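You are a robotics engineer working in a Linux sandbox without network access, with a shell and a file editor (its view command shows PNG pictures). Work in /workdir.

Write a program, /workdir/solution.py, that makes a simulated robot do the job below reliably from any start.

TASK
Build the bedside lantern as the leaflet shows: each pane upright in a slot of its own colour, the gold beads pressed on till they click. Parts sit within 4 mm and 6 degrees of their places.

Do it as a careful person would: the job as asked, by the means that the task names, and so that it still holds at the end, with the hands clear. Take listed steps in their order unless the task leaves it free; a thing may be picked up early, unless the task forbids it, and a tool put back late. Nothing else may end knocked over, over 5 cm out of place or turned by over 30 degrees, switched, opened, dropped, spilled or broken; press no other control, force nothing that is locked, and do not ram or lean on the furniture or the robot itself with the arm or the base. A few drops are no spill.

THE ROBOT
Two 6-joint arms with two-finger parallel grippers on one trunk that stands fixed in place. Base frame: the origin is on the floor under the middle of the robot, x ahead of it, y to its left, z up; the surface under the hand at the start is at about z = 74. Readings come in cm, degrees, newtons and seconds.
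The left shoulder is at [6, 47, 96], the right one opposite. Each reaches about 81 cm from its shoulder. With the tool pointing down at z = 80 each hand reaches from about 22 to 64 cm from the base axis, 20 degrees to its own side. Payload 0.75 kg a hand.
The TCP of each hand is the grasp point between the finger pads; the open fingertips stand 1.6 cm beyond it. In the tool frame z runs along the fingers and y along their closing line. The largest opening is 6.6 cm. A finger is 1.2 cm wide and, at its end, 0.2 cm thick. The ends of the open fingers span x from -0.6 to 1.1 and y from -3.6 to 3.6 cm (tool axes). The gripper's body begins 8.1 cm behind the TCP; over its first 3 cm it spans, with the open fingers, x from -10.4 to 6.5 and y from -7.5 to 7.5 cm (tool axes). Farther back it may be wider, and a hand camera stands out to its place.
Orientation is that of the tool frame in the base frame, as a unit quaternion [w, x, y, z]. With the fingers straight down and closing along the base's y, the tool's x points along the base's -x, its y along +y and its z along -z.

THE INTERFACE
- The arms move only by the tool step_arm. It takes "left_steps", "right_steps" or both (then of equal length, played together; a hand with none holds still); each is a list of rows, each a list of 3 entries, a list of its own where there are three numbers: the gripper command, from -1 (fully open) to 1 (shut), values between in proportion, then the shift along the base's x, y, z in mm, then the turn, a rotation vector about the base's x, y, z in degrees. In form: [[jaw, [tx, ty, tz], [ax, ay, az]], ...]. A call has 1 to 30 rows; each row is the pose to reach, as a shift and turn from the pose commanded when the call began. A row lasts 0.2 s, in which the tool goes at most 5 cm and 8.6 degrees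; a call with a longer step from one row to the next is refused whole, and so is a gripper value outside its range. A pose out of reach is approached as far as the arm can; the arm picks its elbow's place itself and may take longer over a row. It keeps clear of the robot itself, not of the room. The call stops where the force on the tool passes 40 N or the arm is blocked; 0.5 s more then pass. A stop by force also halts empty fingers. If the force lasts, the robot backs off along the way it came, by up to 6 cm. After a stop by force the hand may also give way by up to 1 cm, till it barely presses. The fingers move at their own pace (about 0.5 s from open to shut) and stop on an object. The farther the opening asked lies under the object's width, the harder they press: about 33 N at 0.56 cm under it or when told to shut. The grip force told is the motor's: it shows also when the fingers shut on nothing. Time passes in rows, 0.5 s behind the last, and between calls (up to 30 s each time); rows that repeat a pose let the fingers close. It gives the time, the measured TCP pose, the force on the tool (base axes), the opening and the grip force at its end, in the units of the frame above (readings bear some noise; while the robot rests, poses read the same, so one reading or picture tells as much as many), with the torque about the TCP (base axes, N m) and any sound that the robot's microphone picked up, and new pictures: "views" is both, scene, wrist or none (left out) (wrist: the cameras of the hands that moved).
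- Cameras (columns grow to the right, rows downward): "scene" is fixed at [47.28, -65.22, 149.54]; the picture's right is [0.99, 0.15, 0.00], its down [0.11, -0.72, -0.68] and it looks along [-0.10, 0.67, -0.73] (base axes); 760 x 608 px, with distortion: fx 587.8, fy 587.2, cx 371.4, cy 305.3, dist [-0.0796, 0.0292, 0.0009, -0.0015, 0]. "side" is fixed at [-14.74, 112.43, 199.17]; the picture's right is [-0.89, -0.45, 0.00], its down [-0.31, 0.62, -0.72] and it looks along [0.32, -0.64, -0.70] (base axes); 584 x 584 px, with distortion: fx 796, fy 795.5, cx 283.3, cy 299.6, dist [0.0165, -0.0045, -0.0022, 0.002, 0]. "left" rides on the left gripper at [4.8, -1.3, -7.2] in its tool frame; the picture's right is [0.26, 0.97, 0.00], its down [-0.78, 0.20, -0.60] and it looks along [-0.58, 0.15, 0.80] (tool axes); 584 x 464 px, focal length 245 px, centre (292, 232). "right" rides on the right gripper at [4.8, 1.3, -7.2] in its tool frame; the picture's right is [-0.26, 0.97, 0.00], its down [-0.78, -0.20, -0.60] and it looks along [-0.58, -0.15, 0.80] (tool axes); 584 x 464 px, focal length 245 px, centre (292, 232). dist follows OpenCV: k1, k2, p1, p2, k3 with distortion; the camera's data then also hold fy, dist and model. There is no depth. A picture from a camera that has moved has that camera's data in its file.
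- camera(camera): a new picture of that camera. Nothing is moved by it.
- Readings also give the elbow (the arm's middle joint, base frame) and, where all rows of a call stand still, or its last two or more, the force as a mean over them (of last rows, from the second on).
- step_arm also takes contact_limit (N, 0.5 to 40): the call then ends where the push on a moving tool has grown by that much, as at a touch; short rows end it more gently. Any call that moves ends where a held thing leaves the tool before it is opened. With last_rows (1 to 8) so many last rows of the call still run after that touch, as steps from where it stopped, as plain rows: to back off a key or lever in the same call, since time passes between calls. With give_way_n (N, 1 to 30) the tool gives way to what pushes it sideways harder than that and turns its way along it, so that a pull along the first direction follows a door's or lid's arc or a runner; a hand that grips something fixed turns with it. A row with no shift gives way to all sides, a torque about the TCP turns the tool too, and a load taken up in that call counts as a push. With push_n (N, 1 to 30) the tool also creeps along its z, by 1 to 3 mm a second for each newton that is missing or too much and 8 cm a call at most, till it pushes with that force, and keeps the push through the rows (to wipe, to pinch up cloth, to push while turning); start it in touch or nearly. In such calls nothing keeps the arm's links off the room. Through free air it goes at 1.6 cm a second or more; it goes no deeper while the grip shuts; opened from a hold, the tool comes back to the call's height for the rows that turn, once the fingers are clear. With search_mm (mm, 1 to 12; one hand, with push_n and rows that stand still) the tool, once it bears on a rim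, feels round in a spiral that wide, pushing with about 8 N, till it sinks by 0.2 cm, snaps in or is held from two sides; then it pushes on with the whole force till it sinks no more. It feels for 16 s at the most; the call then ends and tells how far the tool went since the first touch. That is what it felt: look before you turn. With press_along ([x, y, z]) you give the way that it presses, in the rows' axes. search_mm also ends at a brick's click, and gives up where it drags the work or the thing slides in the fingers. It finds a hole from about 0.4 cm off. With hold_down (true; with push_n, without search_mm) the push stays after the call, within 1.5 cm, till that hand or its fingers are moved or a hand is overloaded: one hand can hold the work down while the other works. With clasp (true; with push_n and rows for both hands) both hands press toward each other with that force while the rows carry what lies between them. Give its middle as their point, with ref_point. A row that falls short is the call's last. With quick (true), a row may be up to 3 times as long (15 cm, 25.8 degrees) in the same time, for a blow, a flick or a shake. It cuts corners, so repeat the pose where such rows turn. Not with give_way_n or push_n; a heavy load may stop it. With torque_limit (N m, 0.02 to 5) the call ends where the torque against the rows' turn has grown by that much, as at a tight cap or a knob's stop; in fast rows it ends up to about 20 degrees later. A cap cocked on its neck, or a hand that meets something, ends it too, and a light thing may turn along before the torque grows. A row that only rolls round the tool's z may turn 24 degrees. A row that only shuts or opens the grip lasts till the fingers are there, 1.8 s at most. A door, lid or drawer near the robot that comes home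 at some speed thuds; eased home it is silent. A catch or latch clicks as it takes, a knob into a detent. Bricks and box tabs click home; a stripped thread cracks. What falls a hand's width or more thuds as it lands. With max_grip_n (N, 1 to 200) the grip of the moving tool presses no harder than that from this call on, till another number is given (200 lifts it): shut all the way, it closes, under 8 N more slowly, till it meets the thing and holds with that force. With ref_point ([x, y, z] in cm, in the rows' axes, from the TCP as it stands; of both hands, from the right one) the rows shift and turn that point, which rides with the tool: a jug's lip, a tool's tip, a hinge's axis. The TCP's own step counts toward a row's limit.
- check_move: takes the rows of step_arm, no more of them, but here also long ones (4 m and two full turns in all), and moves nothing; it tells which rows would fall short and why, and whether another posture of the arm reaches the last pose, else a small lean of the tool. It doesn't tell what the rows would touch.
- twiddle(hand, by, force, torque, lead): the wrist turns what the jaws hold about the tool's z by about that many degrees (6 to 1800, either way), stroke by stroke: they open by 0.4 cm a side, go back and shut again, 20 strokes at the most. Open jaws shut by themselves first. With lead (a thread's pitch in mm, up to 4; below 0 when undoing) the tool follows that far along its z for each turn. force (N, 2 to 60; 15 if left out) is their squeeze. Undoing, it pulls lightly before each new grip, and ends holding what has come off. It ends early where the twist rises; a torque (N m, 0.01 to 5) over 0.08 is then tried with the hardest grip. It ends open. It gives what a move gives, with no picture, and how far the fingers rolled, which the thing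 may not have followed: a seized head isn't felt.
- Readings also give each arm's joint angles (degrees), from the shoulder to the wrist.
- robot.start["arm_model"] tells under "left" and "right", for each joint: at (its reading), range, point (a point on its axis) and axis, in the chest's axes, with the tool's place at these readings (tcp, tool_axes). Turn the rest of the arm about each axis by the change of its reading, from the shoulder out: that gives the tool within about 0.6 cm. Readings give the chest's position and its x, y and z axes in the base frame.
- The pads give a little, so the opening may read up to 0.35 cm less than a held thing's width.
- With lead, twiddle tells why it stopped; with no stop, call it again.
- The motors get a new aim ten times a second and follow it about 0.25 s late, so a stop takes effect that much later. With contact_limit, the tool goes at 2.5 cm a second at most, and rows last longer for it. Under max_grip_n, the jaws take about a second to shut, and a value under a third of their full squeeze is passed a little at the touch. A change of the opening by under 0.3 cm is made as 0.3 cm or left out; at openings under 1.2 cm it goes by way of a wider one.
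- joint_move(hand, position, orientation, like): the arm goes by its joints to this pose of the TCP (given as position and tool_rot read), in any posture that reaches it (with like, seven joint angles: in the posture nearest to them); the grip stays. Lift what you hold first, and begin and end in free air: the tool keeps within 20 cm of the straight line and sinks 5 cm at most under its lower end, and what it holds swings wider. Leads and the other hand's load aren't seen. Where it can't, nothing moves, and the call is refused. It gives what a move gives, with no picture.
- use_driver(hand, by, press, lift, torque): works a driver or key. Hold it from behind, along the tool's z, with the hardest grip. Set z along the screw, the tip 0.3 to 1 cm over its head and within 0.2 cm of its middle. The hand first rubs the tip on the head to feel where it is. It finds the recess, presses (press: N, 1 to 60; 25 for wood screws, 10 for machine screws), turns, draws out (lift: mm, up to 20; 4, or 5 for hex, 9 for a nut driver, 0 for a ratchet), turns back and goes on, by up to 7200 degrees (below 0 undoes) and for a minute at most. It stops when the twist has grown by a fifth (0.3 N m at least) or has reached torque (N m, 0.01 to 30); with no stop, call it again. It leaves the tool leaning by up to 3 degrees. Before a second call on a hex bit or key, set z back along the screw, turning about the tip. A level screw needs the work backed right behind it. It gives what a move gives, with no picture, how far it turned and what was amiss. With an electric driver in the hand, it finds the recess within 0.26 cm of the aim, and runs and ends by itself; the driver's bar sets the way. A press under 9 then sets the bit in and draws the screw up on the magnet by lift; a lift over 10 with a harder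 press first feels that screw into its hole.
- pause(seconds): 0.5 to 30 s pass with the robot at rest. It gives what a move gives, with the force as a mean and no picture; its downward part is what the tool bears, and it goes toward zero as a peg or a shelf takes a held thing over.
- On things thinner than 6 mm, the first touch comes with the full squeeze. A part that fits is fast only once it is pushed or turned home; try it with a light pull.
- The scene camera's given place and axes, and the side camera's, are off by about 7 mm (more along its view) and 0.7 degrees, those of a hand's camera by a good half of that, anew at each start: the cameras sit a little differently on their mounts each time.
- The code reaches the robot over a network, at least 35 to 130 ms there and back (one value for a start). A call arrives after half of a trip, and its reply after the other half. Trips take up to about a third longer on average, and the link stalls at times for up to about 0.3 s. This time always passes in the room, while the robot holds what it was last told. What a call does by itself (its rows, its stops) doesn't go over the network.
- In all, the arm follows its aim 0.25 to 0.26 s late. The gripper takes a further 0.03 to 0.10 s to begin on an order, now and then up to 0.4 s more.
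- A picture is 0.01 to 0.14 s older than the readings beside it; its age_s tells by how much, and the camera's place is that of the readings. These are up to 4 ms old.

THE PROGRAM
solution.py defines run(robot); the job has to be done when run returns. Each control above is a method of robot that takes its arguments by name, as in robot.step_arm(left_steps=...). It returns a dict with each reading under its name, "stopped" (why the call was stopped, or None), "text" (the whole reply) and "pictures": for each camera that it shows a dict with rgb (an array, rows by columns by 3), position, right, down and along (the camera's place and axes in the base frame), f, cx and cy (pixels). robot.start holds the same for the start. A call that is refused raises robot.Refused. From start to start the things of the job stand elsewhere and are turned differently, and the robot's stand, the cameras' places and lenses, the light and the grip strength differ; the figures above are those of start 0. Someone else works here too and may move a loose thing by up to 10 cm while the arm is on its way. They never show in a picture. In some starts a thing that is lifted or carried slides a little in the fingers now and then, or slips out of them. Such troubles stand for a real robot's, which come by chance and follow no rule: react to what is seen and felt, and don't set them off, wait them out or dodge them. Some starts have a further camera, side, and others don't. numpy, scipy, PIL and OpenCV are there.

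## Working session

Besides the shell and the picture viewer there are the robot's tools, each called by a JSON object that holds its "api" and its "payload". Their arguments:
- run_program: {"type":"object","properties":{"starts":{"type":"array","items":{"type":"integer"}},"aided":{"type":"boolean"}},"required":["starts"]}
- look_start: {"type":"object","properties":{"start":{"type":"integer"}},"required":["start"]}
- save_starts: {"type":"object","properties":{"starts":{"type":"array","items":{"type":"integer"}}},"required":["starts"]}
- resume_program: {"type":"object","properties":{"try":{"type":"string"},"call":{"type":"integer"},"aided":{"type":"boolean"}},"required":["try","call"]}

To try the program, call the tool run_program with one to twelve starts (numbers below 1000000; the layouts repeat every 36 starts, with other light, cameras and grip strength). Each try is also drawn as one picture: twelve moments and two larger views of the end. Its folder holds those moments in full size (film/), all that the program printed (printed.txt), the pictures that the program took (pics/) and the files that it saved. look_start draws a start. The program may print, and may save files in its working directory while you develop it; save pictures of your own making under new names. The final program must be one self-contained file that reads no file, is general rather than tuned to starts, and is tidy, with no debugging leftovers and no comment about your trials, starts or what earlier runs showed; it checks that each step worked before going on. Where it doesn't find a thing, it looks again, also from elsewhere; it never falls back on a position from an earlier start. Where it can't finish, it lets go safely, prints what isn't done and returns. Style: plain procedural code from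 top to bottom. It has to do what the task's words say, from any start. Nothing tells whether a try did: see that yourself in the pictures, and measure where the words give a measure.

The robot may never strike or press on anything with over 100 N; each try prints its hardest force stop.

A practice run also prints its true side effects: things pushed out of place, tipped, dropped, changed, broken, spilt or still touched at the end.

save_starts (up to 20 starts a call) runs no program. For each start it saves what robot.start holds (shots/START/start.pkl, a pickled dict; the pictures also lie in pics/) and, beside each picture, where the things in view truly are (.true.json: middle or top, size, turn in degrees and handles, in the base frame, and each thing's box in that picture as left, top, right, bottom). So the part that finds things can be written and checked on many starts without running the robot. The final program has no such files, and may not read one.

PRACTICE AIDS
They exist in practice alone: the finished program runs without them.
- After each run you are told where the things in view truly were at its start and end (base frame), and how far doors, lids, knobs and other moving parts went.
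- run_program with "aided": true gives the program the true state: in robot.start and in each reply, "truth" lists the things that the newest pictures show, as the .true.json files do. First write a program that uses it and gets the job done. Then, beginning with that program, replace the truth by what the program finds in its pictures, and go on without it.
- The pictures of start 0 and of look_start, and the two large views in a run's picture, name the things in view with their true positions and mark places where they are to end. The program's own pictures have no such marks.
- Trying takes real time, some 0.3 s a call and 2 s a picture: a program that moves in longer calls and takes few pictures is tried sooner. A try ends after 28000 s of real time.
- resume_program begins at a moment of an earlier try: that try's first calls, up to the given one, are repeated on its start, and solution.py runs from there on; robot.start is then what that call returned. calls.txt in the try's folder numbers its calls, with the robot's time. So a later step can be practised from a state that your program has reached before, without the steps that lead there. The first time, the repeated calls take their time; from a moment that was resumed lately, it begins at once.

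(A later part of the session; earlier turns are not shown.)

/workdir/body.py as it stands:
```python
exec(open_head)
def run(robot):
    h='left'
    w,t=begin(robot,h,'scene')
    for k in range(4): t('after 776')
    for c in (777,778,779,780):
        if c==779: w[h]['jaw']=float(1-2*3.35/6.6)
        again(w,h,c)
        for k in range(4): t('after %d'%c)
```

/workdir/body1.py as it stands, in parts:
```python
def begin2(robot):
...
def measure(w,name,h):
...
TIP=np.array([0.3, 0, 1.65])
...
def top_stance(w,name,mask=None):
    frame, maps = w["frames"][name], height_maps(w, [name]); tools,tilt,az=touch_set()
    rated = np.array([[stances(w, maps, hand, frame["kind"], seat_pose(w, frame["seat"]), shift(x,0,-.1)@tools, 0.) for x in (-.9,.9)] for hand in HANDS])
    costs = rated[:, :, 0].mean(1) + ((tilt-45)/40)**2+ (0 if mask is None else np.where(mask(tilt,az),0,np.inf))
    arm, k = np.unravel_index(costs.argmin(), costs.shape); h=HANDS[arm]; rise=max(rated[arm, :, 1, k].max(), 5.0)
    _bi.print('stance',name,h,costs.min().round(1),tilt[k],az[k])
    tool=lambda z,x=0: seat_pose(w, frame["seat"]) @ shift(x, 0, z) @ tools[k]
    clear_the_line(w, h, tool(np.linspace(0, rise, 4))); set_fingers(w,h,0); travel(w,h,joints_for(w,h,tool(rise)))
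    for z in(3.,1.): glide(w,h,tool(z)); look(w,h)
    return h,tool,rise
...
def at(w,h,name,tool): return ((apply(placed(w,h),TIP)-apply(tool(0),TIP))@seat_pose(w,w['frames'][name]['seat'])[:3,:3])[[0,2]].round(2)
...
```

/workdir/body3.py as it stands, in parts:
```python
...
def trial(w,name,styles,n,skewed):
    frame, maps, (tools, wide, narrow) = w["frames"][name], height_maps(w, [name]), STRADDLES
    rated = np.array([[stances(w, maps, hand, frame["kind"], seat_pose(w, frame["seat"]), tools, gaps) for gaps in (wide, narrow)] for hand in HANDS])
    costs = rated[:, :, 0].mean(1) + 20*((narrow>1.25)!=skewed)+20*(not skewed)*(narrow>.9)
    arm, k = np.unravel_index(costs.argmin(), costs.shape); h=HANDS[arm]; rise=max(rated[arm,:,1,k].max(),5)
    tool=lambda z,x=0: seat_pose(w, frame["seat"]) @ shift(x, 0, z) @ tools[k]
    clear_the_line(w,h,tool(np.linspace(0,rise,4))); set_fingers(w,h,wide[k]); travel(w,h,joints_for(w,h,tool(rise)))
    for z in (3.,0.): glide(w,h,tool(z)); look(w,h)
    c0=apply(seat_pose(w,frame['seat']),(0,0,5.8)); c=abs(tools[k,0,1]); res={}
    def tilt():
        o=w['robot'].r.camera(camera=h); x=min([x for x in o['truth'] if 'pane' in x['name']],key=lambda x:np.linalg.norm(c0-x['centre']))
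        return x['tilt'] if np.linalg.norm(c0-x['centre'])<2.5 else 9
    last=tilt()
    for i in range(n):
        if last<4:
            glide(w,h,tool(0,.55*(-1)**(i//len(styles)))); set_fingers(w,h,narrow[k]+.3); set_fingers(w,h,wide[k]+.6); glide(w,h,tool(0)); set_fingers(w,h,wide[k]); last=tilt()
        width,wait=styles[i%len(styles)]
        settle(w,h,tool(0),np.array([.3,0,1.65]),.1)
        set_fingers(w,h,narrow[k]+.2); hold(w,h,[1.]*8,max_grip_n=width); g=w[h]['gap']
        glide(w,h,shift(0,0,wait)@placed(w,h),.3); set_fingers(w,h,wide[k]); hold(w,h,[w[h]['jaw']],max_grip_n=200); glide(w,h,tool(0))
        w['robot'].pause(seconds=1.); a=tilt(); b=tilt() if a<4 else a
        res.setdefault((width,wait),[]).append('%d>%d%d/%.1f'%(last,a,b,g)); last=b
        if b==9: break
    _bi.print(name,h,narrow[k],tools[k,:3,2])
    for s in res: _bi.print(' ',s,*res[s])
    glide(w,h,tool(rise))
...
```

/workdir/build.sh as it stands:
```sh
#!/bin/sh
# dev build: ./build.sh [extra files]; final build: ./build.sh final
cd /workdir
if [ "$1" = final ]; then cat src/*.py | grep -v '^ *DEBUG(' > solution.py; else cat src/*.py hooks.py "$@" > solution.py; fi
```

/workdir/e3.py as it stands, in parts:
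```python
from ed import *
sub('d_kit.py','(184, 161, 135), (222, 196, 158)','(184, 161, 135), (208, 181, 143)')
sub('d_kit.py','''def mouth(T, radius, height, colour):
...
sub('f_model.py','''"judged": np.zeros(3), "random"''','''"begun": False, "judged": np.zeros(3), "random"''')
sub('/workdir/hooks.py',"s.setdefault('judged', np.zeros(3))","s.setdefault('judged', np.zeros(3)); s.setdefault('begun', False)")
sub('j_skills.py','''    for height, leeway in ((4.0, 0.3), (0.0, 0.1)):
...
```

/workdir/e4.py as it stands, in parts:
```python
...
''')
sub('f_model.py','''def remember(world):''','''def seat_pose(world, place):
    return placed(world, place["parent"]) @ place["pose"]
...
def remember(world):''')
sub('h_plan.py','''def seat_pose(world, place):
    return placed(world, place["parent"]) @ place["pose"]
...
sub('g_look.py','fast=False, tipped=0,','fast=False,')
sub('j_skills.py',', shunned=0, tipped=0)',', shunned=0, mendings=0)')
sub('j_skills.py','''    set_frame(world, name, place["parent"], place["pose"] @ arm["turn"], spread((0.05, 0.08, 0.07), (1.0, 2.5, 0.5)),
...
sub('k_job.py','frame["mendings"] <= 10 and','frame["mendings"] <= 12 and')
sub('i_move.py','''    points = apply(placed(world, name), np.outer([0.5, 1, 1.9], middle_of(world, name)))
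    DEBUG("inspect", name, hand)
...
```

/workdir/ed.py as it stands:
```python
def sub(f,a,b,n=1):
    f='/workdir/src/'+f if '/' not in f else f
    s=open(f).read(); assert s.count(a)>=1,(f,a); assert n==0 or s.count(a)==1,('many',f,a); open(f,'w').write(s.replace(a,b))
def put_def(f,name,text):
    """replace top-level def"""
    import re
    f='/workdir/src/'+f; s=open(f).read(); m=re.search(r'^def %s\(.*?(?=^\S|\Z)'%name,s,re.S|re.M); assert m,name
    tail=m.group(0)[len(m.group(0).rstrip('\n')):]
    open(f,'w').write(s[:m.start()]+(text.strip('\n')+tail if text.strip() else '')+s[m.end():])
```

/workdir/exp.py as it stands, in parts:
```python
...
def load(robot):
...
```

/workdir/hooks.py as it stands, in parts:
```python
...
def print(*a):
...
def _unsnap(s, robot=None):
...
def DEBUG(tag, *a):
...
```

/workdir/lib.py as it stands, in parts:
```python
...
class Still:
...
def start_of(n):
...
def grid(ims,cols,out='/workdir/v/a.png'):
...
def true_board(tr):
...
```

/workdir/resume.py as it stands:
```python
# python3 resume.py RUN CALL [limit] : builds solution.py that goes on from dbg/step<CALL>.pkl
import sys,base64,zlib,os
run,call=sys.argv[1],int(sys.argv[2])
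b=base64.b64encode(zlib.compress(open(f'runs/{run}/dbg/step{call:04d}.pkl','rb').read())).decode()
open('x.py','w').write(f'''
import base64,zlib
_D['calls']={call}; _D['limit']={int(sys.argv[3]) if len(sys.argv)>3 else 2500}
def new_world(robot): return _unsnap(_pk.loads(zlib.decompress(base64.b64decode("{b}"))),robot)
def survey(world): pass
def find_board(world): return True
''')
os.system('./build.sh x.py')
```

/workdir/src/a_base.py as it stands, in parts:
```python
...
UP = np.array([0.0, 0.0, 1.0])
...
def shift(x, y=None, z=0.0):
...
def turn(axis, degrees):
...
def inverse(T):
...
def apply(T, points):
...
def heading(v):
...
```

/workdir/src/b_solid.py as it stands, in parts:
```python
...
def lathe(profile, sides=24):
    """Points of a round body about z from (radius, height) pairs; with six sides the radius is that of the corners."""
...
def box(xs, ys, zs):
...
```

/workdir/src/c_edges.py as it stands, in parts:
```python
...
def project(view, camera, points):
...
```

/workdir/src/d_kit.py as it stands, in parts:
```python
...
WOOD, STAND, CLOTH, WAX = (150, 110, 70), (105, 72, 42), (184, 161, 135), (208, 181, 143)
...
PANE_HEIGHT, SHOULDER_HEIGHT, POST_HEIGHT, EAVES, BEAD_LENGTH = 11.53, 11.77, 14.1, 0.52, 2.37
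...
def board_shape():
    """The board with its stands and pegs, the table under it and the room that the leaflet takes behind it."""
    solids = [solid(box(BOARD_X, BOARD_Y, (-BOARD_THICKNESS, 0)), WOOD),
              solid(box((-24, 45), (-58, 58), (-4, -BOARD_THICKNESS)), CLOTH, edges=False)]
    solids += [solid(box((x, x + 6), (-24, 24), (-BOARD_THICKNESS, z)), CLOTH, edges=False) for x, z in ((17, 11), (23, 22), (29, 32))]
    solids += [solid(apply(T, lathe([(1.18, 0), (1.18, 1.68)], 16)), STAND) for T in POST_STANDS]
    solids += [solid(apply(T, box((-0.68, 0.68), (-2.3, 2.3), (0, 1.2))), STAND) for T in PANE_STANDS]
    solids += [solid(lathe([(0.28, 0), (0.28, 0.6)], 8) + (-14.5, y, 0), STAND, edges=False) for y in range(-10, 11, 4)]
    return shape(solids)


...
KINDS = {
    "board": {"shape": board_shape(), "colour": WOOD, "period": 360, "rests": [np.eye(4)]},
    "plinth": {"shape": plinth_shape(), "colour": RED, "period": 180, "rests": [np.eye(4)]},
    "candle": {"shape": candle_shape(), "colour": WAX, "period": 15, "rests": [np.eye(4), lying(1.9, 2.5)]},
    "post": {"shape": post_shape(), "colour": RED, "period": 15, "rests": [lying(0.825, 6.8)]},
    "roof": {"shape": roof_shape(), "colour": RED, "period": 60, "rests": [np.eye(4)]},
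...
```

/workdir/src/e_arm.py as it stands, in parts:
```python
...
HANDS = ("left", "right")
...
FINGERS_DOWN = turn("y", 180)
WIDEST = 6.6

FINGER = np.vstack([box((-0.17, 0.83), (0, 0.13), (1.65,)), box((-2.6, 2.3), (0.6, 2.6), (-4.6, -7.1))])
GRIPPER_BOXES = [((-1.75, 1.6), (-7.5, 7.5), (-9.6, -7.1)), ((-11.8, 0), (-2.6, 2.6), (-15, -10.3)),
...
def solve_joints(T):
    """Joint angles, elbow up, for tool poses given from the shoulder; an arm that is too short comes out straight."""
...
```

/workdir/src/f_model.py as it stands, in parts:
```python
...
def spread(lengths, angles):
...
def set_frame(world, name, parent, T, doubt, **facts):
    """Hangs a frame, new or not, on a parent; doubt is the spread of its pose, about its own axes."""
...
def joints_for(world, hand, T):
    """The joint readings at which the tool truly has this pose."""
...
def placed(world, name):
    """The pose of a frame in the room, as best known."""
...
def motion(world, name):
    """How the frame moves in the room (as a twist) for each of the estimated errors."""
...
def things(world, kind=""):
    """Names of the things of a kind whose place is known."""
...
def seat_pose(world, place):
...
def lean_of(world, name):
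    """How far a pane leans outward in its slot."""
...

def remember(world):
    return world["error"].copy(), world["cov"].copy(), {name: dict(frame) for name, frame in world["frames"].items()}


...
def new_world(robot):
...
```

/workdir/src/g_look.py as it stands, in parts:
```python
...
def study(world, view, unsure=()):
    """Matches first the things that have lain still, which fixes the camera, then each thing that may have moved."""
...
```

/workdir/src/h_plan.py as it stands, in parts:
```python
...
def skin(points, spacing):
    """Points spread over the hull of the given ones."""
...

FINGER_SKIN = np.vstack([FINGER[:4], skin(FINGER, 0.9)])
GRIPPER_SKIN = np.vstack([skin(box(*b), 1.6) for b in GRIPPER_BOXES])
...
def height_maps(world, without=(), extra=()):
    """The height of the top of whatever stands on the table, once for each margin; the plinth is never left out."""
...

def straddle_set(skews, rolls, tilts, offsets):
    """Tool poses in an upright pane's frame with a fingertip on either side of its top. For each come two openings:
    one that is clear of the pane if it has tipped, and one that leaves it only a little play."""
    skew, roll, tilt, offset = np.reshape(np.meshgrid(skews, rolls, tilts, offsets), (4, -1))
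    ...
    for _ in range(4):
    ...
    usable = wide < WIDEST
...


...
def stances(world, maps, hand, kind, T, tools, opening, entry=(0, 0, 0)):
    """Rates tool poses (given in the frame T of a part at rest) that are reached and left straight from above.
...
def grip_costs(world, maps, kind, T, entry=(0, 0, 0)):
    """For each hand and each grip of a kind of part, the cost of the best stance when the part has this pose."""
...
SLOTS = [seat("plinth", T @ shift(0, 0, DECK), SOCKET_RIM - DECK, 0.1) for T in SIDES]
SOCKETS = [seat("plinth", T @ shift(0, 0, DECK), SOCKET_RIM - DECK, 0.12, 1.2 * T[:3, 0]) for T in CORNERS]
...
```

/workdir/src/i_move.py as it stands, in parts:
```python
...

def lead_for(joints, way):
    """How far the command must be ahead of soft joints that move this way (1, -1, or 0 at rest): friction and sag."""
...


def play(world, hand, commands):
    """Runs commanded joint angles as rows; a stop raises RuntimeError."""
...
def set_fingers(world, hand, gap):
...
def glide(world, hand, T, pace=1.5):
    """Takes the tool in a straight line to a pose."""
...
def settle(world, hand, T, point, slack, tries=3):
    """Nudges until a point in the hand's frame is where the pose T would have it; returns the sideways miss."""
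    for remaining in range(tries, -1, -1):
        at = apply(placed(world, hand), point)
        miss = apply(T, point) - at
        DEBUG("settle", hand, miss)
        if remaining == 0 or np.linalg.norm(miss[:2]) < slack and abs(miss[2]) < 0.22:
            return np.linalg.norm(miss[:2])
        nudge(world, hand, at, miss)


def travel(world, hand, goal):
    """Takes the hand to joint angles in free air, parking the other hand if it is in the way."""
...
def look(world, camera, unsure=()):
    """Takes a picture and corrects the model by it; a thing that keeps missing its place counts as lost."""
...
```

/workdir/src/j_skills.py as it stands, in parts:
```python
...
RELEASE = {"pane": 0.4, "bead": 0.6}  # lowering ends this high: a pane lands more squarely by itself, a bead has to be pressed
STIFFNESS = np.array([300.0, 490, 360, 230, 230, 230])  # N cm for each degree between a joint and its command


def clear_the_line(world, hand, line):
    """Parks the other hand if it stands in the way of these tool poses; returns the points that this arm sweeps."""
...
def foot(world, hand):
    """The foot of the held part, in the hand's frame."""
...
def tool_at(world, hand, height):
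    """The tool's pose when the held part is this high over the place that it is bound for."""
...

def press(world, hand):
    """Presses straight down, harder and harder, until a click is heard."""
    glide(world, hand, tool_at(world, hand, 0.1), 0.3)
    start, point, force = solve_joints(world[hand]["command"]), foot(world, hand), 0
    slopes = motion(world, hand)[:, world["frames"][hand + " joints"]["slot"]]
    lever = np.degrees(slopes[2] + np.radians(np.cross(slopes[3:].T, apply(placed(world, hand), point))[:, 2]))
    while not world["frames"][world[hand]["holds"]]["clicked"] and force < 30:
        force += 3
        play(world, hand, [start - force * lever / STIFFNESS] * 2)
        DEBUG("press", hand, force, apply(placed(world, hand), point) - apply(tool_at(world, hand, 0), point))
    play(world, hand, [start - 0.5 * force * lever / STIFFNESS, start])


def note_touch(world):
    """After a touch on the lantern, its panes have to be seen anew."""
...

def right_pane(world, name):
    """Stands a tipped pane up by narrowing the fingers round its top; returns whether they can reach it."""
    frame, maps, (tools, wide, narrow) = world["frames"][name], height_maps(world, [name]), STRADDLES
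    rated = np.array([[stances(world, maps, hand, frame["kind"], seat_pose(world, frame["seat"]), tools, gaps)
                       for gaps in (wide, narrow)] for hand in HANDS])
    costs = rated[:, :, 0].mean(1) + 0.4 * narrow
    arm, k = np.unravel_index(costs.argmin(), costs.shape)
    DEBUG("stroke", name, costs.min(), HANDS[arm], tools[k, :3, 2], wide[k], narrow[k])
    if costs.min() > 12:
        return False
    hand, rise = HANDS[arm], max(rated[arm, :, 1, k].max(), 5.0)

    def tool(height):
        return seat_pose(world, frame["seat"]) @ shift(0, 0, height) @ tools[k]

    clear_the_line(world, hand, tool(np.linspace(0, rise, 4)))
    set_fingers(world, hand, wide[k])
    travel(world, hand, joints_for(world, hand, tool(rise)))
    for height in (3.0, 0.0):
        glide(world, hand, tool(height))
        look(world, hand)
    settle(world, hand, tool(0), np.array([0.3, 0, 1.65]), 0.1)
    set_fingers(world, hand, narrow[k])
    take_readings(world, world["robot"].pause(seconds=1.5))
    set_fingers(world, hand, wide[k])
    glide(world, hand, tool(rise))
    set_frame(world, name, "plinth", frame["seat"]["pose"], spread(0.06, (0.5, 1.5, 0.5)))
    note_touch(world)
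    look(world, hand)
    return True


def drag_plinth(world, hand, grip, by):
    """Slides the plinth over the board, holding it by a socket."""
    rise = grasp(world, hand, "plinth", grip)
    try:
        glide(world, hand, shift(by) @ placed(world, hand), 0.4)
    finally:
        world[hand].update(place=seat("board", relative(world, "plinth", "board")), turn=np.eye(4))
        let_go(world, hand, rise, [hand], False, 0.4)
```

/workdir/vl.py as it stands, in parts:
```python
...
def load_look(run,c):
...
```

```bash
cd /workdir && export OMP_NUM_THREADS=1 OPENBLAS_NUM_THREADS=1
cat > q2.py <<'E'
from vl import *
for d in sorted(glob.glob('runs/042*')):
    L=[l for l in open(d+'/dbg/log.txt') if 'STEP bead' in l][0]
    w=lib._unsnap(pickle.load(open(d+'/dbg/step%04d.pkl'%int(L.split()[0][1:]),'rb')))
    o=[]
    for n in things(w,'bead'):
        c=grip_costs(w,height_maps(w,[n]),'bead',placed(w,n)); o.append('%.1f'%c.min())
    print(d[5:],*o)
E
python3 q2.py > before.txt
python3 - <<'E'
from ed import *
sub('h_plan.py','FINGER_SKIN = np.vstack([FINGER[:4], skin(FINGER, 0.9)])','FINGER_SKIN = np.vstack([box((-0.17, 0.33, 0.83), (-0.45, 0, 0.13), (1.65,)), skin(FINGER, 0.9)])  # with the tip\'s way as it shuts')
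E
grep -n "def box" -A3 src/b_solid.py; python3 q2.py > after.txt; paste before.txt after.txt
```

```text
30:def box(xs, ys, zs):
31-    return np.array([(x, y, z) for x in xs for y in ys for z in zs], float)
32-
33-
042_start50 0.1 0.1 0.2 1.5 0.2 0.2	042_start50 0.1 0.1 0.2 1.5 0.3 0.2
042_start53 0.5 0.3 0.2 0.1 0.2 0.2	042_start53 0.5 0.4 0.2 0.1 0.3 0.2
042_start54 0.4 0.4 0.1 0.4 0.2 0.2	042_start54 0.4 0.4 0.1 0.4 0.2 0.2
042_start55 0.2 0.2 0.2 0.2 0.3 0.6	042_start55 0.2 0.2 0.5 0.2 0.3 0.7
042_start56 0.2 0.2 0.2 0.4 0.2 0.2	042_start56 0.3 0.3 0.2 0.5 0.3 0.2
042_start57 0.2 0.2 0.3 1.5 0.6 0.3	042_start57 0.2 0.2 0.3 1.6 0.6 0.3
042_start58 0.3 0.2 0.3 0.2 16.7 16.8	042_start58 0.3 0.2 3.8 0.2 16.7 16.8
042_start59 0.2 0.2 0.3 0.2 0.2 0.2	042_start59 0.2 0.2 0.3 0.2 0.2 0.2
042_start60 0.2 0.2 0.2 0.2 0.2 0.2	042_start60 0.2 0.2 0.2 0.3 0.3 0.2
042_start61 0.1 0.2 0.2 2.1 0.5 0.1	042_start61 0.1 0.2 0.2 2.1 0.5 0.2
042_start63 0.2 0.3 0.3 0.2 0.4 0.2	042_start63 0.2 0.3 0.3 0.2 0.5 0.3
042_start78 0.2 1.7 0.4 0.2 0.2 0.1	042_start78 0.2 1.7 0.4 0.2 0.2 0.2
```

```bash
cd /workdir && export OMP_NUM_THREADS=1 OPENBLAS_NUM_THREADS=1 && cat > q1.py <<'E'
from vl import *
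ims=[]
for c in (746,749):
    w,v,u=load_look('042_start55',c); study(w,v,u); k=4
    im=cv2.resize(v['rgb'].astype(np.uint8)[...,::-1],None,fx=k,fy=k,interpolation=cv2.INTER_CUBIC).copy()
    for y in range(-10,11,4):
        P=apply(placed(w,'board'),lathe([(0.28, 0), (0.28, 0.6)], 12) + (-14.5, y, 0))
        for p in project(v,placed(w,v['camera']),P)[0]: cv2.circle(im,tuple(((p+.5)*k-.5).astype(int).tolist()),1,(0,255,0),-1)
    ims.append(im[::-1,::-1][750:1350,500:1500].copy())
grid(ims,1)
E
python3 q1.py && echo ok
```

```text
ok
```

View /workdir/v/a.png

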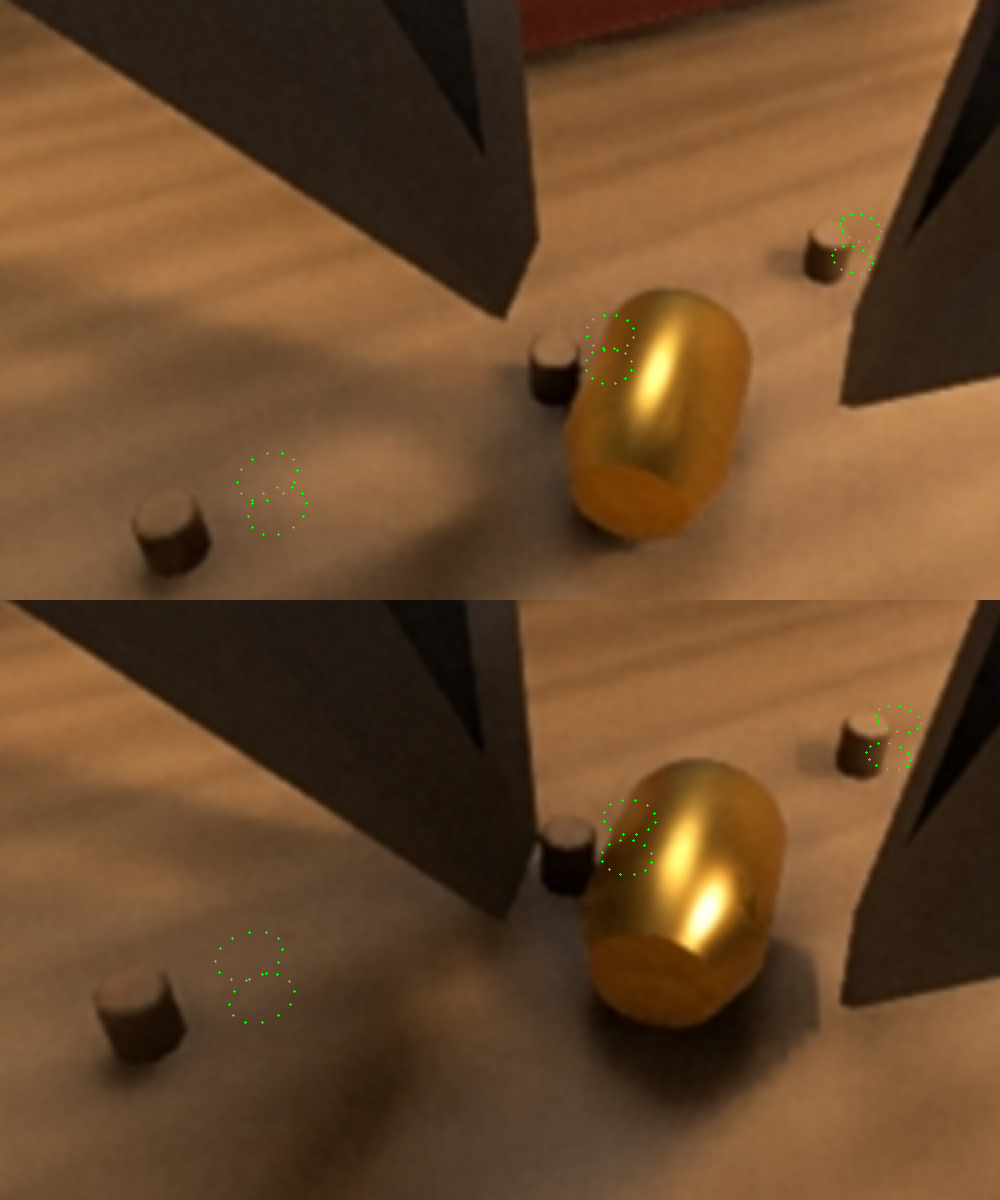

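```bash
cd /workdir && export OMP_NUM_THREADS=1 OPENBLAS_NUM_THREADS=1 && cat > q1.py <<'E'
from vl import *
ims=[]
X,Y=np.meshgrid(np.arange(-12.5,-16.5,-.025),np.arange(14,-14,-.025),indexing='ij')
for r in ('042_start55','042_start50','042_start53','042_start56','042_start60','042_start63'):
    S=[]
    for f in sorted(glob.glob(f'runs/{r}/dbg/look*.pkl'))[8:22]:
        w,v,u=load_look(r,int(f[-8:-4]))
        if v['camera'][0] not in 'lr': continue
        study(w,v,u)
        P=apply(placed(w,'board'),np.c_[X.ravel(),Y.ravel(),0.3+0*X.ravel()])
        p=project(v,placed(w,v['camera']),P)[0].reshape(*X.shape,2).astype(np.float32)
        im=cv2.remap(v['rgb'].astype(np.float32),p[...,0],p[...,1],cv2.INTER_LINEAR,borderValue=(np.nan,)*3)
        im[im[...,0]<1.15*im[...,2]]=np.nan; S.append(im)
    im=np.nan_to_num(np.nanmedian(S,0)).astype(np.uint8)[...,::-1].copy()
    g=cv2.GaussianBlur(im[...,2].astype(float),(0,0),7); o=[]
    for y in np.arange(-11,12,4.4):
        m=np.where((abs(Y-y)<1)&(abs(X+14.5)<1),g,999).argmin(); o.append('(%.2f %.2f)'%(X.flat[m],Y.flat[m]))
    print(r,*o); ims.append(im)
grid(ims,1)
E
python3 q1.py 2>&1 | grep -v Warn && echo ok
```

```text
042_start55 (-14.55 -10.00) (-14.50 -5.60) (-14.48 -1.40) (-14.50 2.52) (-14.60 6.55) (-14.48 10.87)
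042_start50 (-14.58 -10.00) (-14.53 -5.68) (-14.50 -1.70) (-14.45 2.45) (-14.50 6.65) (-14.53 10.85)
042_start53 (-14.53 -10.00) (-14.48 -5.63) (-14.48 -1.40) (-14.50 2.40) (-14.45 6.60) (-14.45 10.85)
042_start56 (-14.48 -10.00) (-14.48 -5.65) (-14.48 -1.45) (-14.45 2.52) (-14.48 6.70) (-14.48 10.85)
042_start60 (-14.55 -10.00) (-14.58 -5.90) (-14.50 -1.73) (-14.48 2.35) (-14.50 6.55) (-14.50 10.77)
042_start63 (-14.75 -10.00) (-14.93 -7.58) (-14.55 -1.48) (-15.48 3.20) (-14.50 6.62) (-14.53 10.85)
ok
```

View /workdir/v/a.png

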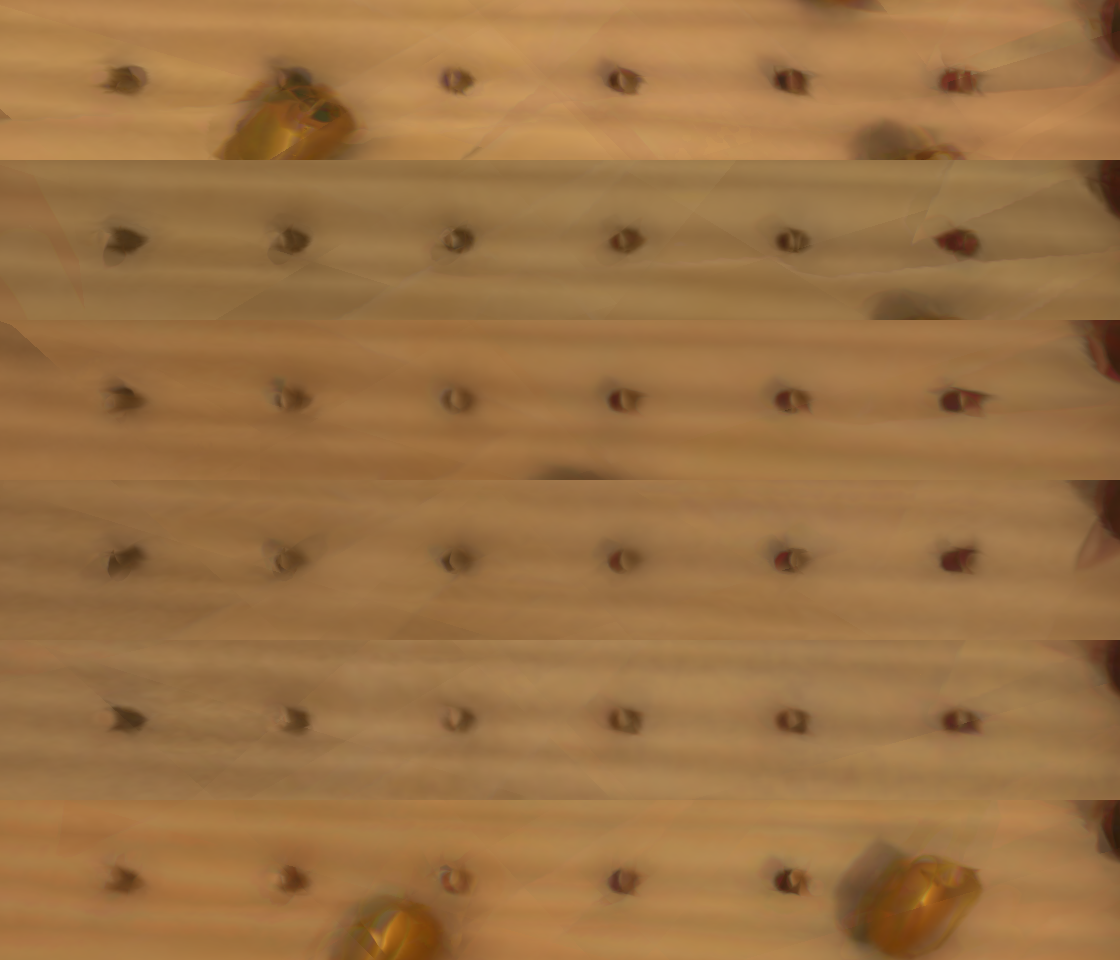

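```bash
cd /workdir && export OMP_NUM_THREADS=1 OPENBLAS_NUM_THREADS=1 && python3 - <<'E'
from ed import *
import re
sub('d_kit.py','lathe([(0.28, 0), (0.28, 0.6)], 8) + (-14.5, y, 0), STAND, edges=False) for y in range(-10, 11, 4)]','lathe([(0.3, 0), (0.3, 0.6)], 8) + (-14.5, 4.18 * k - 10, 0), STAND, edges=False) for k in range(6)]')
put_def('h_plan.py','straddle_set','''
def touch_set(azimuths, tilts, offsets):
    """Tool poses in an upright pane's frame in which the shut fingertips rest on its top, and their costs: the flatter
    they lie and the more squarely across it, the less they slip off."""
    azimuth, tilt, offset = np.reshape(np.meshgrid(azimuths, tilts, offsets), (3, -1))
    tools = shift(0, offset, PANE_HEIGHT) @ turn("z", azimuth) @ turn("y", -tilt) @ FINGERS_DOWN @ shift(-TIP)
    return tools, ((tilt - 60) / 20) ** 2 + 2 * np.sin(np.radians(azimuth)) ** 2 + 0.2 * offset ** 2
''')
s=open('src/h_plan.py').read()
s=re.sub(r'STRADDLES = .*\n','TOUCHES = touch_set(np.arange(0, 360, 10), (30, 45, 52, 60, 68), (-1.5, -0.8, 0, 0.8, 1.5))\n',s); open('src/h_plan.py','w').write(s)
sub('e_arm.py','WIDEST = 6.6\n','WIDEST = 6.6\nTIP = np.array([0.88, 0, 1.45])  # where shut fingers that slant down touch a top\n')
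put_def('j_skills.py','right_pane','''
def right_pane(world, name):
    """Stands a tipped pane up by sliding its top along under the fingertips; returns whether they can reach it."""
    frame, maps, (tools, costs) = world["frames"][name], height_maps(world, [name]), TOUCHES
    upright, askew = seat_pose(world, frame["seat"]), shift(overhang(world, name), 0) @ tools
    rated = np.array([[stances(world, maps, hand, frame["kind"], upright, T, 0) for T in (tools, askew)] for hand in HANDS])
    costs = costs + rated[:, :, 0].mean(1)
    arm, k = np.unravel_index(costs.argmin(), costs.shape)
    DEBUG("stroke", name, costs.min(), HANDS[arm], tools[k, :3, 2], lean_of(world, name))
    if costs.min() > 14:
        return False
    hand, rise = HANDS[arm], max(rated[arm, :, 1, k].max(), 5.0)

    def tool(height):
        return seat_pose(world, frame["seat"]) @ shift(overhang(world, name), 0, height) @ tools[k]

    def see_lean(expected):
        set_frame(world, name, "plinth", frame["seat"]["pose"] @ turn("y", expected), spread(0.06, (0.5, 1.5, 0.5)))
        note_touch(world)
        look(world, hand)
        DEBUG("lean", name, lean_of(world, name), apply(placed(world, hand), TIP) - apply(tool(0), TIP))

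    clear_the_line(world, hand, tool(np.linspace(0, rise, 4)))
    set_fingers(world, hand, 0)
    travel(world, hand, joints_for(world, hand, tool(rise)))
    for height in (3.0, 0.6):
        glide(world, hand, tool(height))
        see_lean(lean_of(world, name))
    settle(world, hand, tool(0.6), TIP, 0.1)
    glide(world, hand, tool(-0.25), 0.3)
    see_lean(lean_of(world, name))
    for _ in range(3):
        if abs(lean_of(world, name)) > 0.5 and (apply(placed(world, hand), TIP) - apply(tool(0), TIP))[2] > -0.35:
            creep(world, hand, -overhang(world, name) * upright[:3, 0], 10, 4)
            see_lean(0)
    creep(world, hand, 0.3 * UP, 90)
    glide(world, hand, shift(rise * UP) @ placed(world, hand), 0.5)
    see_lean(lean_of(world, name))
    return True
''')
put_def('j_skills.py','press','''
def press(world, hand):
    """Presses straight down, harder and harder, until a click is heard, and eases off."""
    glide(world, hand, tool_at(world, hand, 0.1), 0.3)
    start, per_newton, force = solve_joints(world[hand]["command"]), bearing(world, hand, foot(world, hand)), 0
    while not world["frames"][world[hand]["holds"]]["clicked"] and force < 30:
        force += 3
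        play(world, hand, start + np.outer(force - np.array([2, 1, 0, 0]), per_newton))
        DEBUG("press", hand, force, apply(placed(world, hand), foot(world, hand)) - apply(tool_at(world, hand, 0), foot(world, hand)))
    play(world, hand, start + np.outer(np.arange(force, -2, -1), per_newton))
''')
sub('j_skills.py','STIFFNESS = np.array([300.0, 490, 360, 230, 230, 230])  # N cm for each degree between a joint and its command\n','')
sub('i_move.py','def lead_for(','STIFFNESS = np.array([300.0, 490, 360, 230, 230, 230])  # N cm for each degree between a joint and its command\n\n\ndef lead_for(')
put_def('i_move.py','nudge','''
def levers(world, hand, point):
    """How far a point in the hand's frame moves for a degree of each joint."""
    slopes = motion(world, hand)[:, world["frames"][hand + " joints"]["slot"]]
    return slopes[:3] + np.radians(np.cross(slopes[3:].T, apply(placed(world, hand), point)).T)


def bearing(world, hand, point):
    """How far the command must be ahead of the joints for a point in the hand's frame to bear down with a newton."""
    return -np.degrees(levers(world, hand, point)[2]) / STIFFNESS


def creep(world, hand, by, rows, force=0):
    """Shifts the fingertips in many even rows, so that their load changes without a jerk; they end bearing this force."""
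    goal = joints_for(world, hand, shift(by) @ placed(world, hand))
    lead = lead_for(goal, np.clip((goal - world[hand]["joints"]) / 0.1, -1, 1)) + force * bearing(world, hand, TIP)
    play(world, hand, np.linspace(solve_joints(world[hand]["command"]), goal + lead, rows + 1)[1:])


def nudge(world, hand, point, by):
    """Shifts a point in the hand's frame by a small step, using only the three stiff joints."""
    arm, change = world[hand], np.r_[np.linalg.solve(levers(world, hand, point)[:, :3], by), 0, 0, 0]
    lead, wanted = solve_joints(arm["command"]) - arm["joints"], lead_for(arm["joints"], 0.8 * np.sign(change))
    lead = np.where(change > 0.03, np.maximum(lead, wanted), np.where(change < -0.03, np.minimum(lead, wanted), lead))
    play(world, hand, [arm["joints"] + lead + share * change for share in (0.5, 1, 1)])
''')
sub('i_move.py','''        at = apply(placed(world, hand), point)
        miss = apply(T, point) - at
''','''        miss = apply(T, point) - apply(placed(world, hand), point)
''')
sub('i_move.py','nudge(world, hand, at, miss)','nudge(world, hand, point, miss)')
sub('f_model.py','def remember(world):','''def overhang(world, name):
    """How far the top of a pane in a slot is from where it would be if the pane were upright."""
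    return PANE_HEIGHT * np.radians(lean_of(world, name))


def remember(world):''')
E
grep -n "stroke\|else" hooks.py | cut -c1-160; grep -n '"jaw"\] == 1\|"grip"' src/k_job.py src/f_model.py
cat > q1.py <<'E'
from lib import *
def best(w,maps,T,x):
    tools,c=TOUCHES
    r=np.array([[stances(w,maps,h,'blue pane',T,t,0)[0] for t in(tools,shift(x,0)@tools)] for h in HANDS]).mean(1)+c
    k=r.argmin()%len(tools)
    return r.min(),'%.1f(t%d,a%d)'%(r.min(),round(np.degrees(np.arccos(-tools[k,2,2]))),round(heading(tools[k,:3,2])))
for n in range(36):
    d=start_of(n); w=new_world(Still(d)); B=true_board(d['truth']); set_frame(w,'board',None,B,np.zeros(6),known=True,kind='board')
    t=[t for t in d['truth'] if 'plinth' in t['name']][0]
    P=shift(t['centre'][0]-3.5*(n in(26,35)),t['centre'][1],74.6)@turn('z',t['yaw']+90)
    set_frame(w,'plinth','board',inverse(B)@P,np.zeros(6),known=True,kind='plinth')
    out=[]; t0=time.time()
    for k,s in enumerate(SLOTS):
        maps=height_maps(w,[],[(KINDS['post']['shape'],P@x['pose']) for x in SOCKETS]+[(KINDS['blue pane']['shape'],P@x['pose']) for x in SLOTS if x is not s])
        a=max(best(w,maps,P@s['pose'],x) for x in(-.97,.97))
        if a[0]>3.5: out.append(f"{k}:{a[1]}")
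    if out: print(n,P[:2,3].round(0),*out)
E
python3 q1.py
```

```text
17:    return None if p is None else 'spare%s' % p['pose'][:3, 3].round(0)
44:            extra = [l for l in o['text'].split('\n') if l and not l.startswith(('left', 'right', 'chest', 'time_s')) and 'stops so far' not in l] if k != 'c
71:                o += '     . ' if k is None else ' %4.1f/%s' % (np.degrees((inverse(seat_pose(w, sl)) @ placed(w, k))[0, 2]), tt[0] if tt else '?')
77:        else: print(' no plan')
80:    elif tag == 'stroke': print(' stroke', *a)
89:    else: print('    found?', tag, a[0][:5], '%.2f %.2f/%d' % a[1:4], a[4])
src/k_job.py:197:        if world[hand]["holds"] and world[hand]["gap"] < max(world[hand]["grip"]["width"] - 0.6, 0.15):
src/k_job.py:199:        if world[hand]["holds"] is None and world[hand]["jaw"] == 1:
src/k_job.py:200:            set_fingers(world, hand, world[hand]["grip"]["opening"])
src/k_job.py:214:        set_fingers(world, hand, world[hand]["grip"]["opening"])
7 [56. -2.] 0:inf(t30,a0)
15 [56.  3.] 0:10.5(t60,a-20)
26 [59. -7.] 4:10.5(t52,a40)
34 [56.  3.] 0:10.5(t60,a-20)
```

```bash
cd /workdir && export OMP_NUM_THREADS=1 OPENBLAS_NUM_THREADS=1 && python3 - <<'E'
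from ed import *
sub('h_plan.py','touch_set(np.arange(0, 360, 10), (30, 45, 52, 60, 68), (-1.5, -0.8, 0, 0.8, 1.5))','touch_set(np.arange(0, 360, 7.5), (30, 45, 50, 55, 60, 65), np.linspace(-2.1, 2.1, 7))')
sub('/workdir/hooks.py',"    elif tag == 'stroke': print(' stroke', *a)","    elif tag in ('stroke', 'lean'): print(' ' + tag, *a)")
sub('k_job.py','''        if world[hand]["holds"] is None and world[hand]["jaw"] == 1:
            set_fingers(world, hand, world[hand]["grip"]["opening"])''','''        if world[hand]["holds"] is None and world[hand]["jaw"] == 1 and world[hand]["gap"] > 0.15:
            set_fingers(world, hand, min(world[hand]["gap"] + 1.6, WIDEST))''')
E
time python3 q1.py
```

```text
7 [56. -2.] 0:19.3(t55,a45)
26 [59. -7.] 4:3.9(t60,a30)
real	1m34.304s
user	1m32.461s
sys	0m1.722s
```

```bash
cd /workdir && python3 - <<'E'
from ed import *
sub('j_skills.py','    if costs.min() > 14:\n','    if np.isinf(costs.min()):\n')
E
python3 resume.py 042_start57 635
```

```text
(no output)
```

{"api": "resume_program", "payload": {"try": "042_start57", "call": 635}}

```text
start 57: the program ran to its end; ended at 2330 s after 790 calls; force stops 0; side effects: none; picture: runs/049_start57/film.png
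truly, at the start (base frame, cm): lantern plinth middle [55.4, -5.7, 76.5], turned -89.0 degrees; electric candle middle [59.6, -25.6, 78.0], turned -22.0 degrees; lantern post middle [42.6, -20.9, 81.7], turned -89.0 degrees; lantern post middle [42.7, -25.3, 81.7], turned -89.0 degrees; lantern post middle [42.7, -29.7, 81.7], turned -89.0 degrees; lantern post middle [42.8, -34.1, 81.7], turned -89.0 degrees; lantern post middle [42.8, -38.5, 81.7], turned -89.0 degrees; lantern post middle [42.9, -42.9, 81.7], turned -89.0 degrees; green pane middle [45.2, 30.2, 80.4], turned -89.0 degrees; blue pane middle [45.4, 21.2, 80.4], turned -89.0 degrees; orange pane middle [45.5, 12.2, 80.4], turned -89.0 degrees; green pane middle [60.4, 21.4, 80.4], turned -89.0 degrees; blue pane middle [60.5, 12.4, 80.4], turned -89.0 degrees; orange pane middle [60.2, 30.4, 80.4], turned -89.0 degrees; lantern roof middle [63.6, -43.2, 77.4], turned -106.0 degrees; gold bead middle [43.3, 2.6, 75.4], turned 35.0 degrees
truly, at the end (base frame, cm): lantern plinth middle [55.4, -5.6, 76.5], turned -89.0 degrees; lantern post middle [62.1, -1.6, 83.7], turned 10.0 degrees; lantern post middle [48.5, -1.9, 83.7], turned -54.0 degrees; lantern post middle [48.7, -9.7, 83.7], turned -90.0 degrees; lantern post middle [55.6, -13.4, 83.7], turned -163.0 degrees; lantern post middle [55.2, 2.2, 83.7], turned -143.0 degrees; green pane middle [51.9, 0.2, 82.4], turned 31.0 degrees; orange pane middle [52.1, -11.5, 82.4], turned 152.0 degrees; blue pane middle [48.6, -5.8, 82.4], turned -89.0 degrees; orange pane middle [58.7, 0.3, 82.4], turned -29.0 degrees; lantern roof middle [55.4, -5.5, 91.3], turned -149.0 degrees; gold bead middle [55.6, -13.4, 90.2], turned -156.0 degrees; gold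 bead middle [48.5, -1.9, 90.2], turned -82.0 degrees; gold bead middle [62.2, -9.4, 90.2], turned -169.0 degrees; gold bead middle [62.1, -1.6, 90.2], turned 143.0 degrees; gold bead middle [48.7, -9.7, 90.2], turned -96.0 degrees
The lantern is built.
END t=2330 cpu=60 calls=1425
```

```bash
cd /workdir && grep "stroke\|lean\|Troub\|STEP\|rim" runs/049_start57/dbg/log.txt | cut -c1-120 | head -90
```

```text
#635 t=0 cpu=0 STEP post socket3
   leans t=   0  -5.1/? -5.0/?  0.0/?  5.0/?  0.2/?  4.9/?
 stroke pane 1 1.2139494433559883 right [ 0.71  0.29 -0.64] -5.469036120463658
 lean pane 1 -5.322356825164053 [ 0.06 -0.02  2.98]
 lean pane 1 -5.542276198818184 [ 0.08 -0.04  0.65]
 lean pane 1 -5.233487580978209 [-0.08  0.1   0.1 ]
 lean pane 1 -1.0440422106563318 [0.   0.22 0.14]
 lean pane 1 -0.2833851220451781 [0.12 0.32 0.14]
 lean pane 1 -0.28338396664058246 [ 0.01  0.74 16.66]
#654 t=978 cpu=1 STEP post socket3
   leans t= 978  -0.3/? -5.3/?  0.0/?  5.1/?  0.0/?  4.7/?
 stroke pane 3 0.5329292714635725 right [-0.81  0.11 -0.57] 5.047917923595907
 lean pane 3 5.362134648041584 [0.04 0.04 2.95]
 lean pane 3 5.412198016809953 [0.   0.08 0.66]
 lean pane 3 4.991183724065707 [-0.01  0.14  0.11]
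 lean pane 3 0.23589093380797288 [0.03 0.3  0.13]
 lean pane 3 0.23589026740509267 [ 0.01  0.55 16.74]
#676 t=1034 cpu=3 STEP post socket3
   leans t=1034   4.7/? -5.4/? -0.1/?  0.2/? -0.3/?  4.8/?
 stroke pane 1 2.3320839857290503 right [ 0.76  0.31 -0.57] 4.5560844333317965
 lean pane 1 4.696611192847702 [0.1  0.14 2.9 ]
 lean pane 1 4.450794733280052 [-0.01  0.15  0.68]
 lean pane 1 3.5589598394802953 [ 0.19 -0.    0.11]
 lean pane 1 0.6760511037198406 [ 0.14 -0.14  0.14]
 lean pane 1 -0.42147173514619857 [ 0.24 -0.2   0.15]
 lean pane 1 -0.42146793406037775 [ 0.2   0.06 16.47]
#698 t=1082 cpu=4 STEP post socket3
   leans t=1082  -0.4/? -5.3/?  0.0/?  0.1/? -0.4/?  4.7/?
 stroke pane 3 0.5288911126773431 right [-0.81  0.11 -0.57] -2.868744598224429
 lean pane 3 -4.270957833658516 [-0.28 -0.05  2.91]
 lean pane 3 -4.428519476298411 [-0.   -0.03  0.53]
 lean pane 3 -4.215803670711115 [0.19 0.01 0.09]
 lean pane 3 -1.1232546375727057 [ 0.1  -0.08  0.13]
 lean pane 3 -0.24969970010547662 [ 0.16 -0.15  0.13]
 lean pane 3 -0.2496989096869074 [ 0.15 -0.02 16.47]
#717 t=1127 cpu=5 STEP post socket3
   leans t=1127   4.7/? -5.5/? -0.1/? -0.2/? -0.2/?  4.8/?
 stroke pane 1 2.341615529388772 right [ 0.76  0.31 -0.57] 4.585774695427513
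 lean pane 1 4.648190564639025 [0.08 0.04 3.04]
 lean pane 1 4.364226806199866 [0.07 0.09 0.63]
 lean pane 1 3.8950529846160507 [0.2  0.03 0.11]
 lean pane 1 0.7847008100488642 [ 0.16 -0.05  0.14]
 lean pane 1 0.20628946838770418 [ 0.17 -0.11  0.14]
 lean pane 1 0.2062890226961818 [ 0.11  0.24 16.78]
#737 t=1173 cpu=6 STEP post socket3
   leans t=1173   0.2/? -5.4/?  0.0/? -4.4/? -0.4/?  4.7/?
 stroke pane 1 1.2103002802450176 right [ 0.71  0.29 -0.64] -5.282300315413288
 lean pane 1 -5.334487063718248 [ 0.1  -0.01  2.93]
 lean pane 1 -5.508130675238075 [ 0.13 -0.02  0.57]
 lean pane 1 -5.27221378090905 [-0.07  0.16  0.09]
 lean pane 1 -0.4465777696724804 [-0.01  0.24  0.13]
 lean pane 1 -0.4465732480586682 [ 0.12  0.54 16.62]
#757 t=1216 cpu=7 STEP post socket3
   leans t=1216  -0.4/? -5.5/?  0.1/? -4.6/? -0.3/?  4.8/?
 stroke pane 3 0.5274437837143602 right [-0.81  0.11 -0.57] -4.647519783877442
 lean pane 3 -4.400827815636742 [-0.01 -0.06  3.02]
 lean pane 3 -4.3640328622004185 [0.03 0.02 0.58]
 lean pane 3 -4.221920673829148 [0.16 0.09 0.1 ]
 lean pane 3 -1.5012103287431497 [0.12 0.01 0.12]
 lean pane 3 -0.27292284388127885 [ 0.17 -0.19  0.13]
 lean pane 3 -0.27292181177919217 [ 0.11 -0.09 16.63]
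#776 t=1261 cpu=9 STEP post socket3
   leans t=1261  -0.3/? -5.6/? -0.0/? -0.3/? -0.2/?  4.9/?
 stroke pane 3 0.5275705974447132 right [-0.81  0.11 -0.57] -4.4530817730235706
 lean pane 3 -4.461785222035499 [0.14 0.03 3.04]
 lean pane 3 -4.265401755454009 [ 0.14 -0.04  0.66]
 lean pane 3 -3.6181937252423397 [0.18 0.06 0.1 ]
 lean pane 3 -1.3640417601616153 [ 0.13 -0.12  0.13]
 lean pane 3 -0.08454740135434025 [ 0.17 -0.21  0.13]
 lean pane 3 -0.08454737067088747 [ 0.21  0.11 16.71]
#797 t=1307 cpu=10 STEP post socket3
   leans t=1307  -0.2/? -5.6/? -0.0/? -0.1/? -0.2/?  4.8/?
 stroke pane 4 1.3535823931382098 right [-0.69  0.53 -0.5 ] 4.379265899513033
 lean pane 4 5.1803402107411625 [-0.03  0.05  2.96]
 lean pane 4 5.02766550552474 [0.   0.04 0.59]
 lean pane 4 4.454763227414832 [ 0.19 -0.04  0.12]
 lean pane 4 0.8764032731363702 [0.15 0.02 0.14]
 lean pane 4 0.3347902238450536 [ 0.13 -0.09  0.15]
 lean pane 4 0.3347883187307112 [ 0.39 -0.12 16.57]
#816 t=1355 cpu=12 STEP post socket3
   leans t=1355  -0.2/? -5.8/? -0.8/? -0.5/?  0.0/?  0.3/?
 stroke pane 4 1.3541572229946781 right [-0.69  0.53 -0.5 ] 3.5736717946610024
 lean pane 4 4.998014228152473 [-0.1   0.16  3.11]
 lean pane 4 5.007899336041102 [ 0.01 -0.05  0.61]
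 lean pane 4 3.8001549188881167 [ 0.28 -0.49 -0.49]
 lean pane 4 3.797369363070538 [ 0.6  -0.53 15.58]
#831 t=1392 cpu=13 STEP post socket3
   leans t=1392  -0.2/? -5.6/? -0.6/?  0.4/?  0.0/?  3.8/?
 stroke pane 4 1.3568121380748854 right [-0.69  0.53 -0.5 ] 4.085659663115206
 lean pane 4 5.048552791523414 [-0.03  0.21  3.12]
```

```bash
cd /workdir && grep "stroke" runs/049_start57/dbg/log.txt | awk '{printf "%s:%.1f ", $3, $NF}'; echo; python3 ev.py 049 | tr ' ' '\n' | tail -22 | tr '\n' ' '
```

```text
1:-5.5 3:5.0 1:4.6 3:-2.9 1:4.6 1:-5.3 3:-4.6 3:-4.5 4:4.4 4:3.6 4:4.1 5:-5.2 4:2.6 4:3.7 4:-4.5 
#852 R4(1):o-oooo #870 R5(1):oooooo #889 R4(1):oooooo #910 R4(1):oooooo #930 R4(1):oooooo #1007 roof>top+T:oooooo #1228 bead>spare+T:oooooo | The lantern is built. t=2330 cpu=60 calls=1425 
```

```bash
cd /workdir && sed -i '/^TIP=/d; /^def touch_set/,/return shift(0,off/d' head2.py && python3 - <<'E'
s=open('head2.py').read()
s=s.replace('tools,tilt,az=touch_set()','tools,c0=TOUCHES').replace("((tilt-45)/40)**2+ (0 if mask is None else np.where(mask(tilt,az),0,np.inf))","c0").replace(",tilt[k],az[k])",",tools[k,:3,2])").replace("shift(x,0,-.1)@tools","shift(x,0,0)@tools")
open('head2.py','w').write(s)
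E
cat head2.py > body1.py; cat >> body1.py <<'E'
def run(robot):
    w=begin2(robot); look(w,'scene')
    for name in('pane 3','pane 4'):
        h,tool,rise=top_stance(w,name)
        t,e=measure(w,name,h); res={}; n=seat_pose(w,w['frames'][name]['seat'])[:3,0]
        def goto(L,tol):
            for j in range(4):
                a=measure(w,name,h)[1]
                if abs(a-L)<tol or at(w,h,name,tool)[1]<-.4 or j==3: break
                creep(w,h,(L-a)/57.3*11.5*n,10,4)
            return a
        for k in range(26):
            x=e/57.3*11.2; v=['plain','centre'][k%2]
            glide(w,h,tool(.5,x)); settle(w,h,tool(.5,x),TIP,.1); glide(w,h,tool(-.15,x),.3)
            if abs(e)<3: e=[4.8,-4.8][k//2%2]; goto(e,1.)
            b=goto(-2.4*np.sign(e),.8) if v=='centre' else 0
            a=goto(0,.5); z=at(w,h,name,tool)[1]
            creep(w,h,.5*UP,60); w['robot'].pause(seconds=3.); d=measure(w,name,h)
            res.setdefault(v,[]).append('%.0f:%.1f>%.1f'%(b,a,d[1])+('!' if z<-.4 else '')); t,e=d
            if t is None or sum("!" in x for r in res.values() for x in r)>3: break
        for v in res: _bi.print(v,*res[v])
        glide(w,h,tool(rise))
E
python3 exp.py 042_start57 step0635 635 body1.py
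```

```text
(no output)
```

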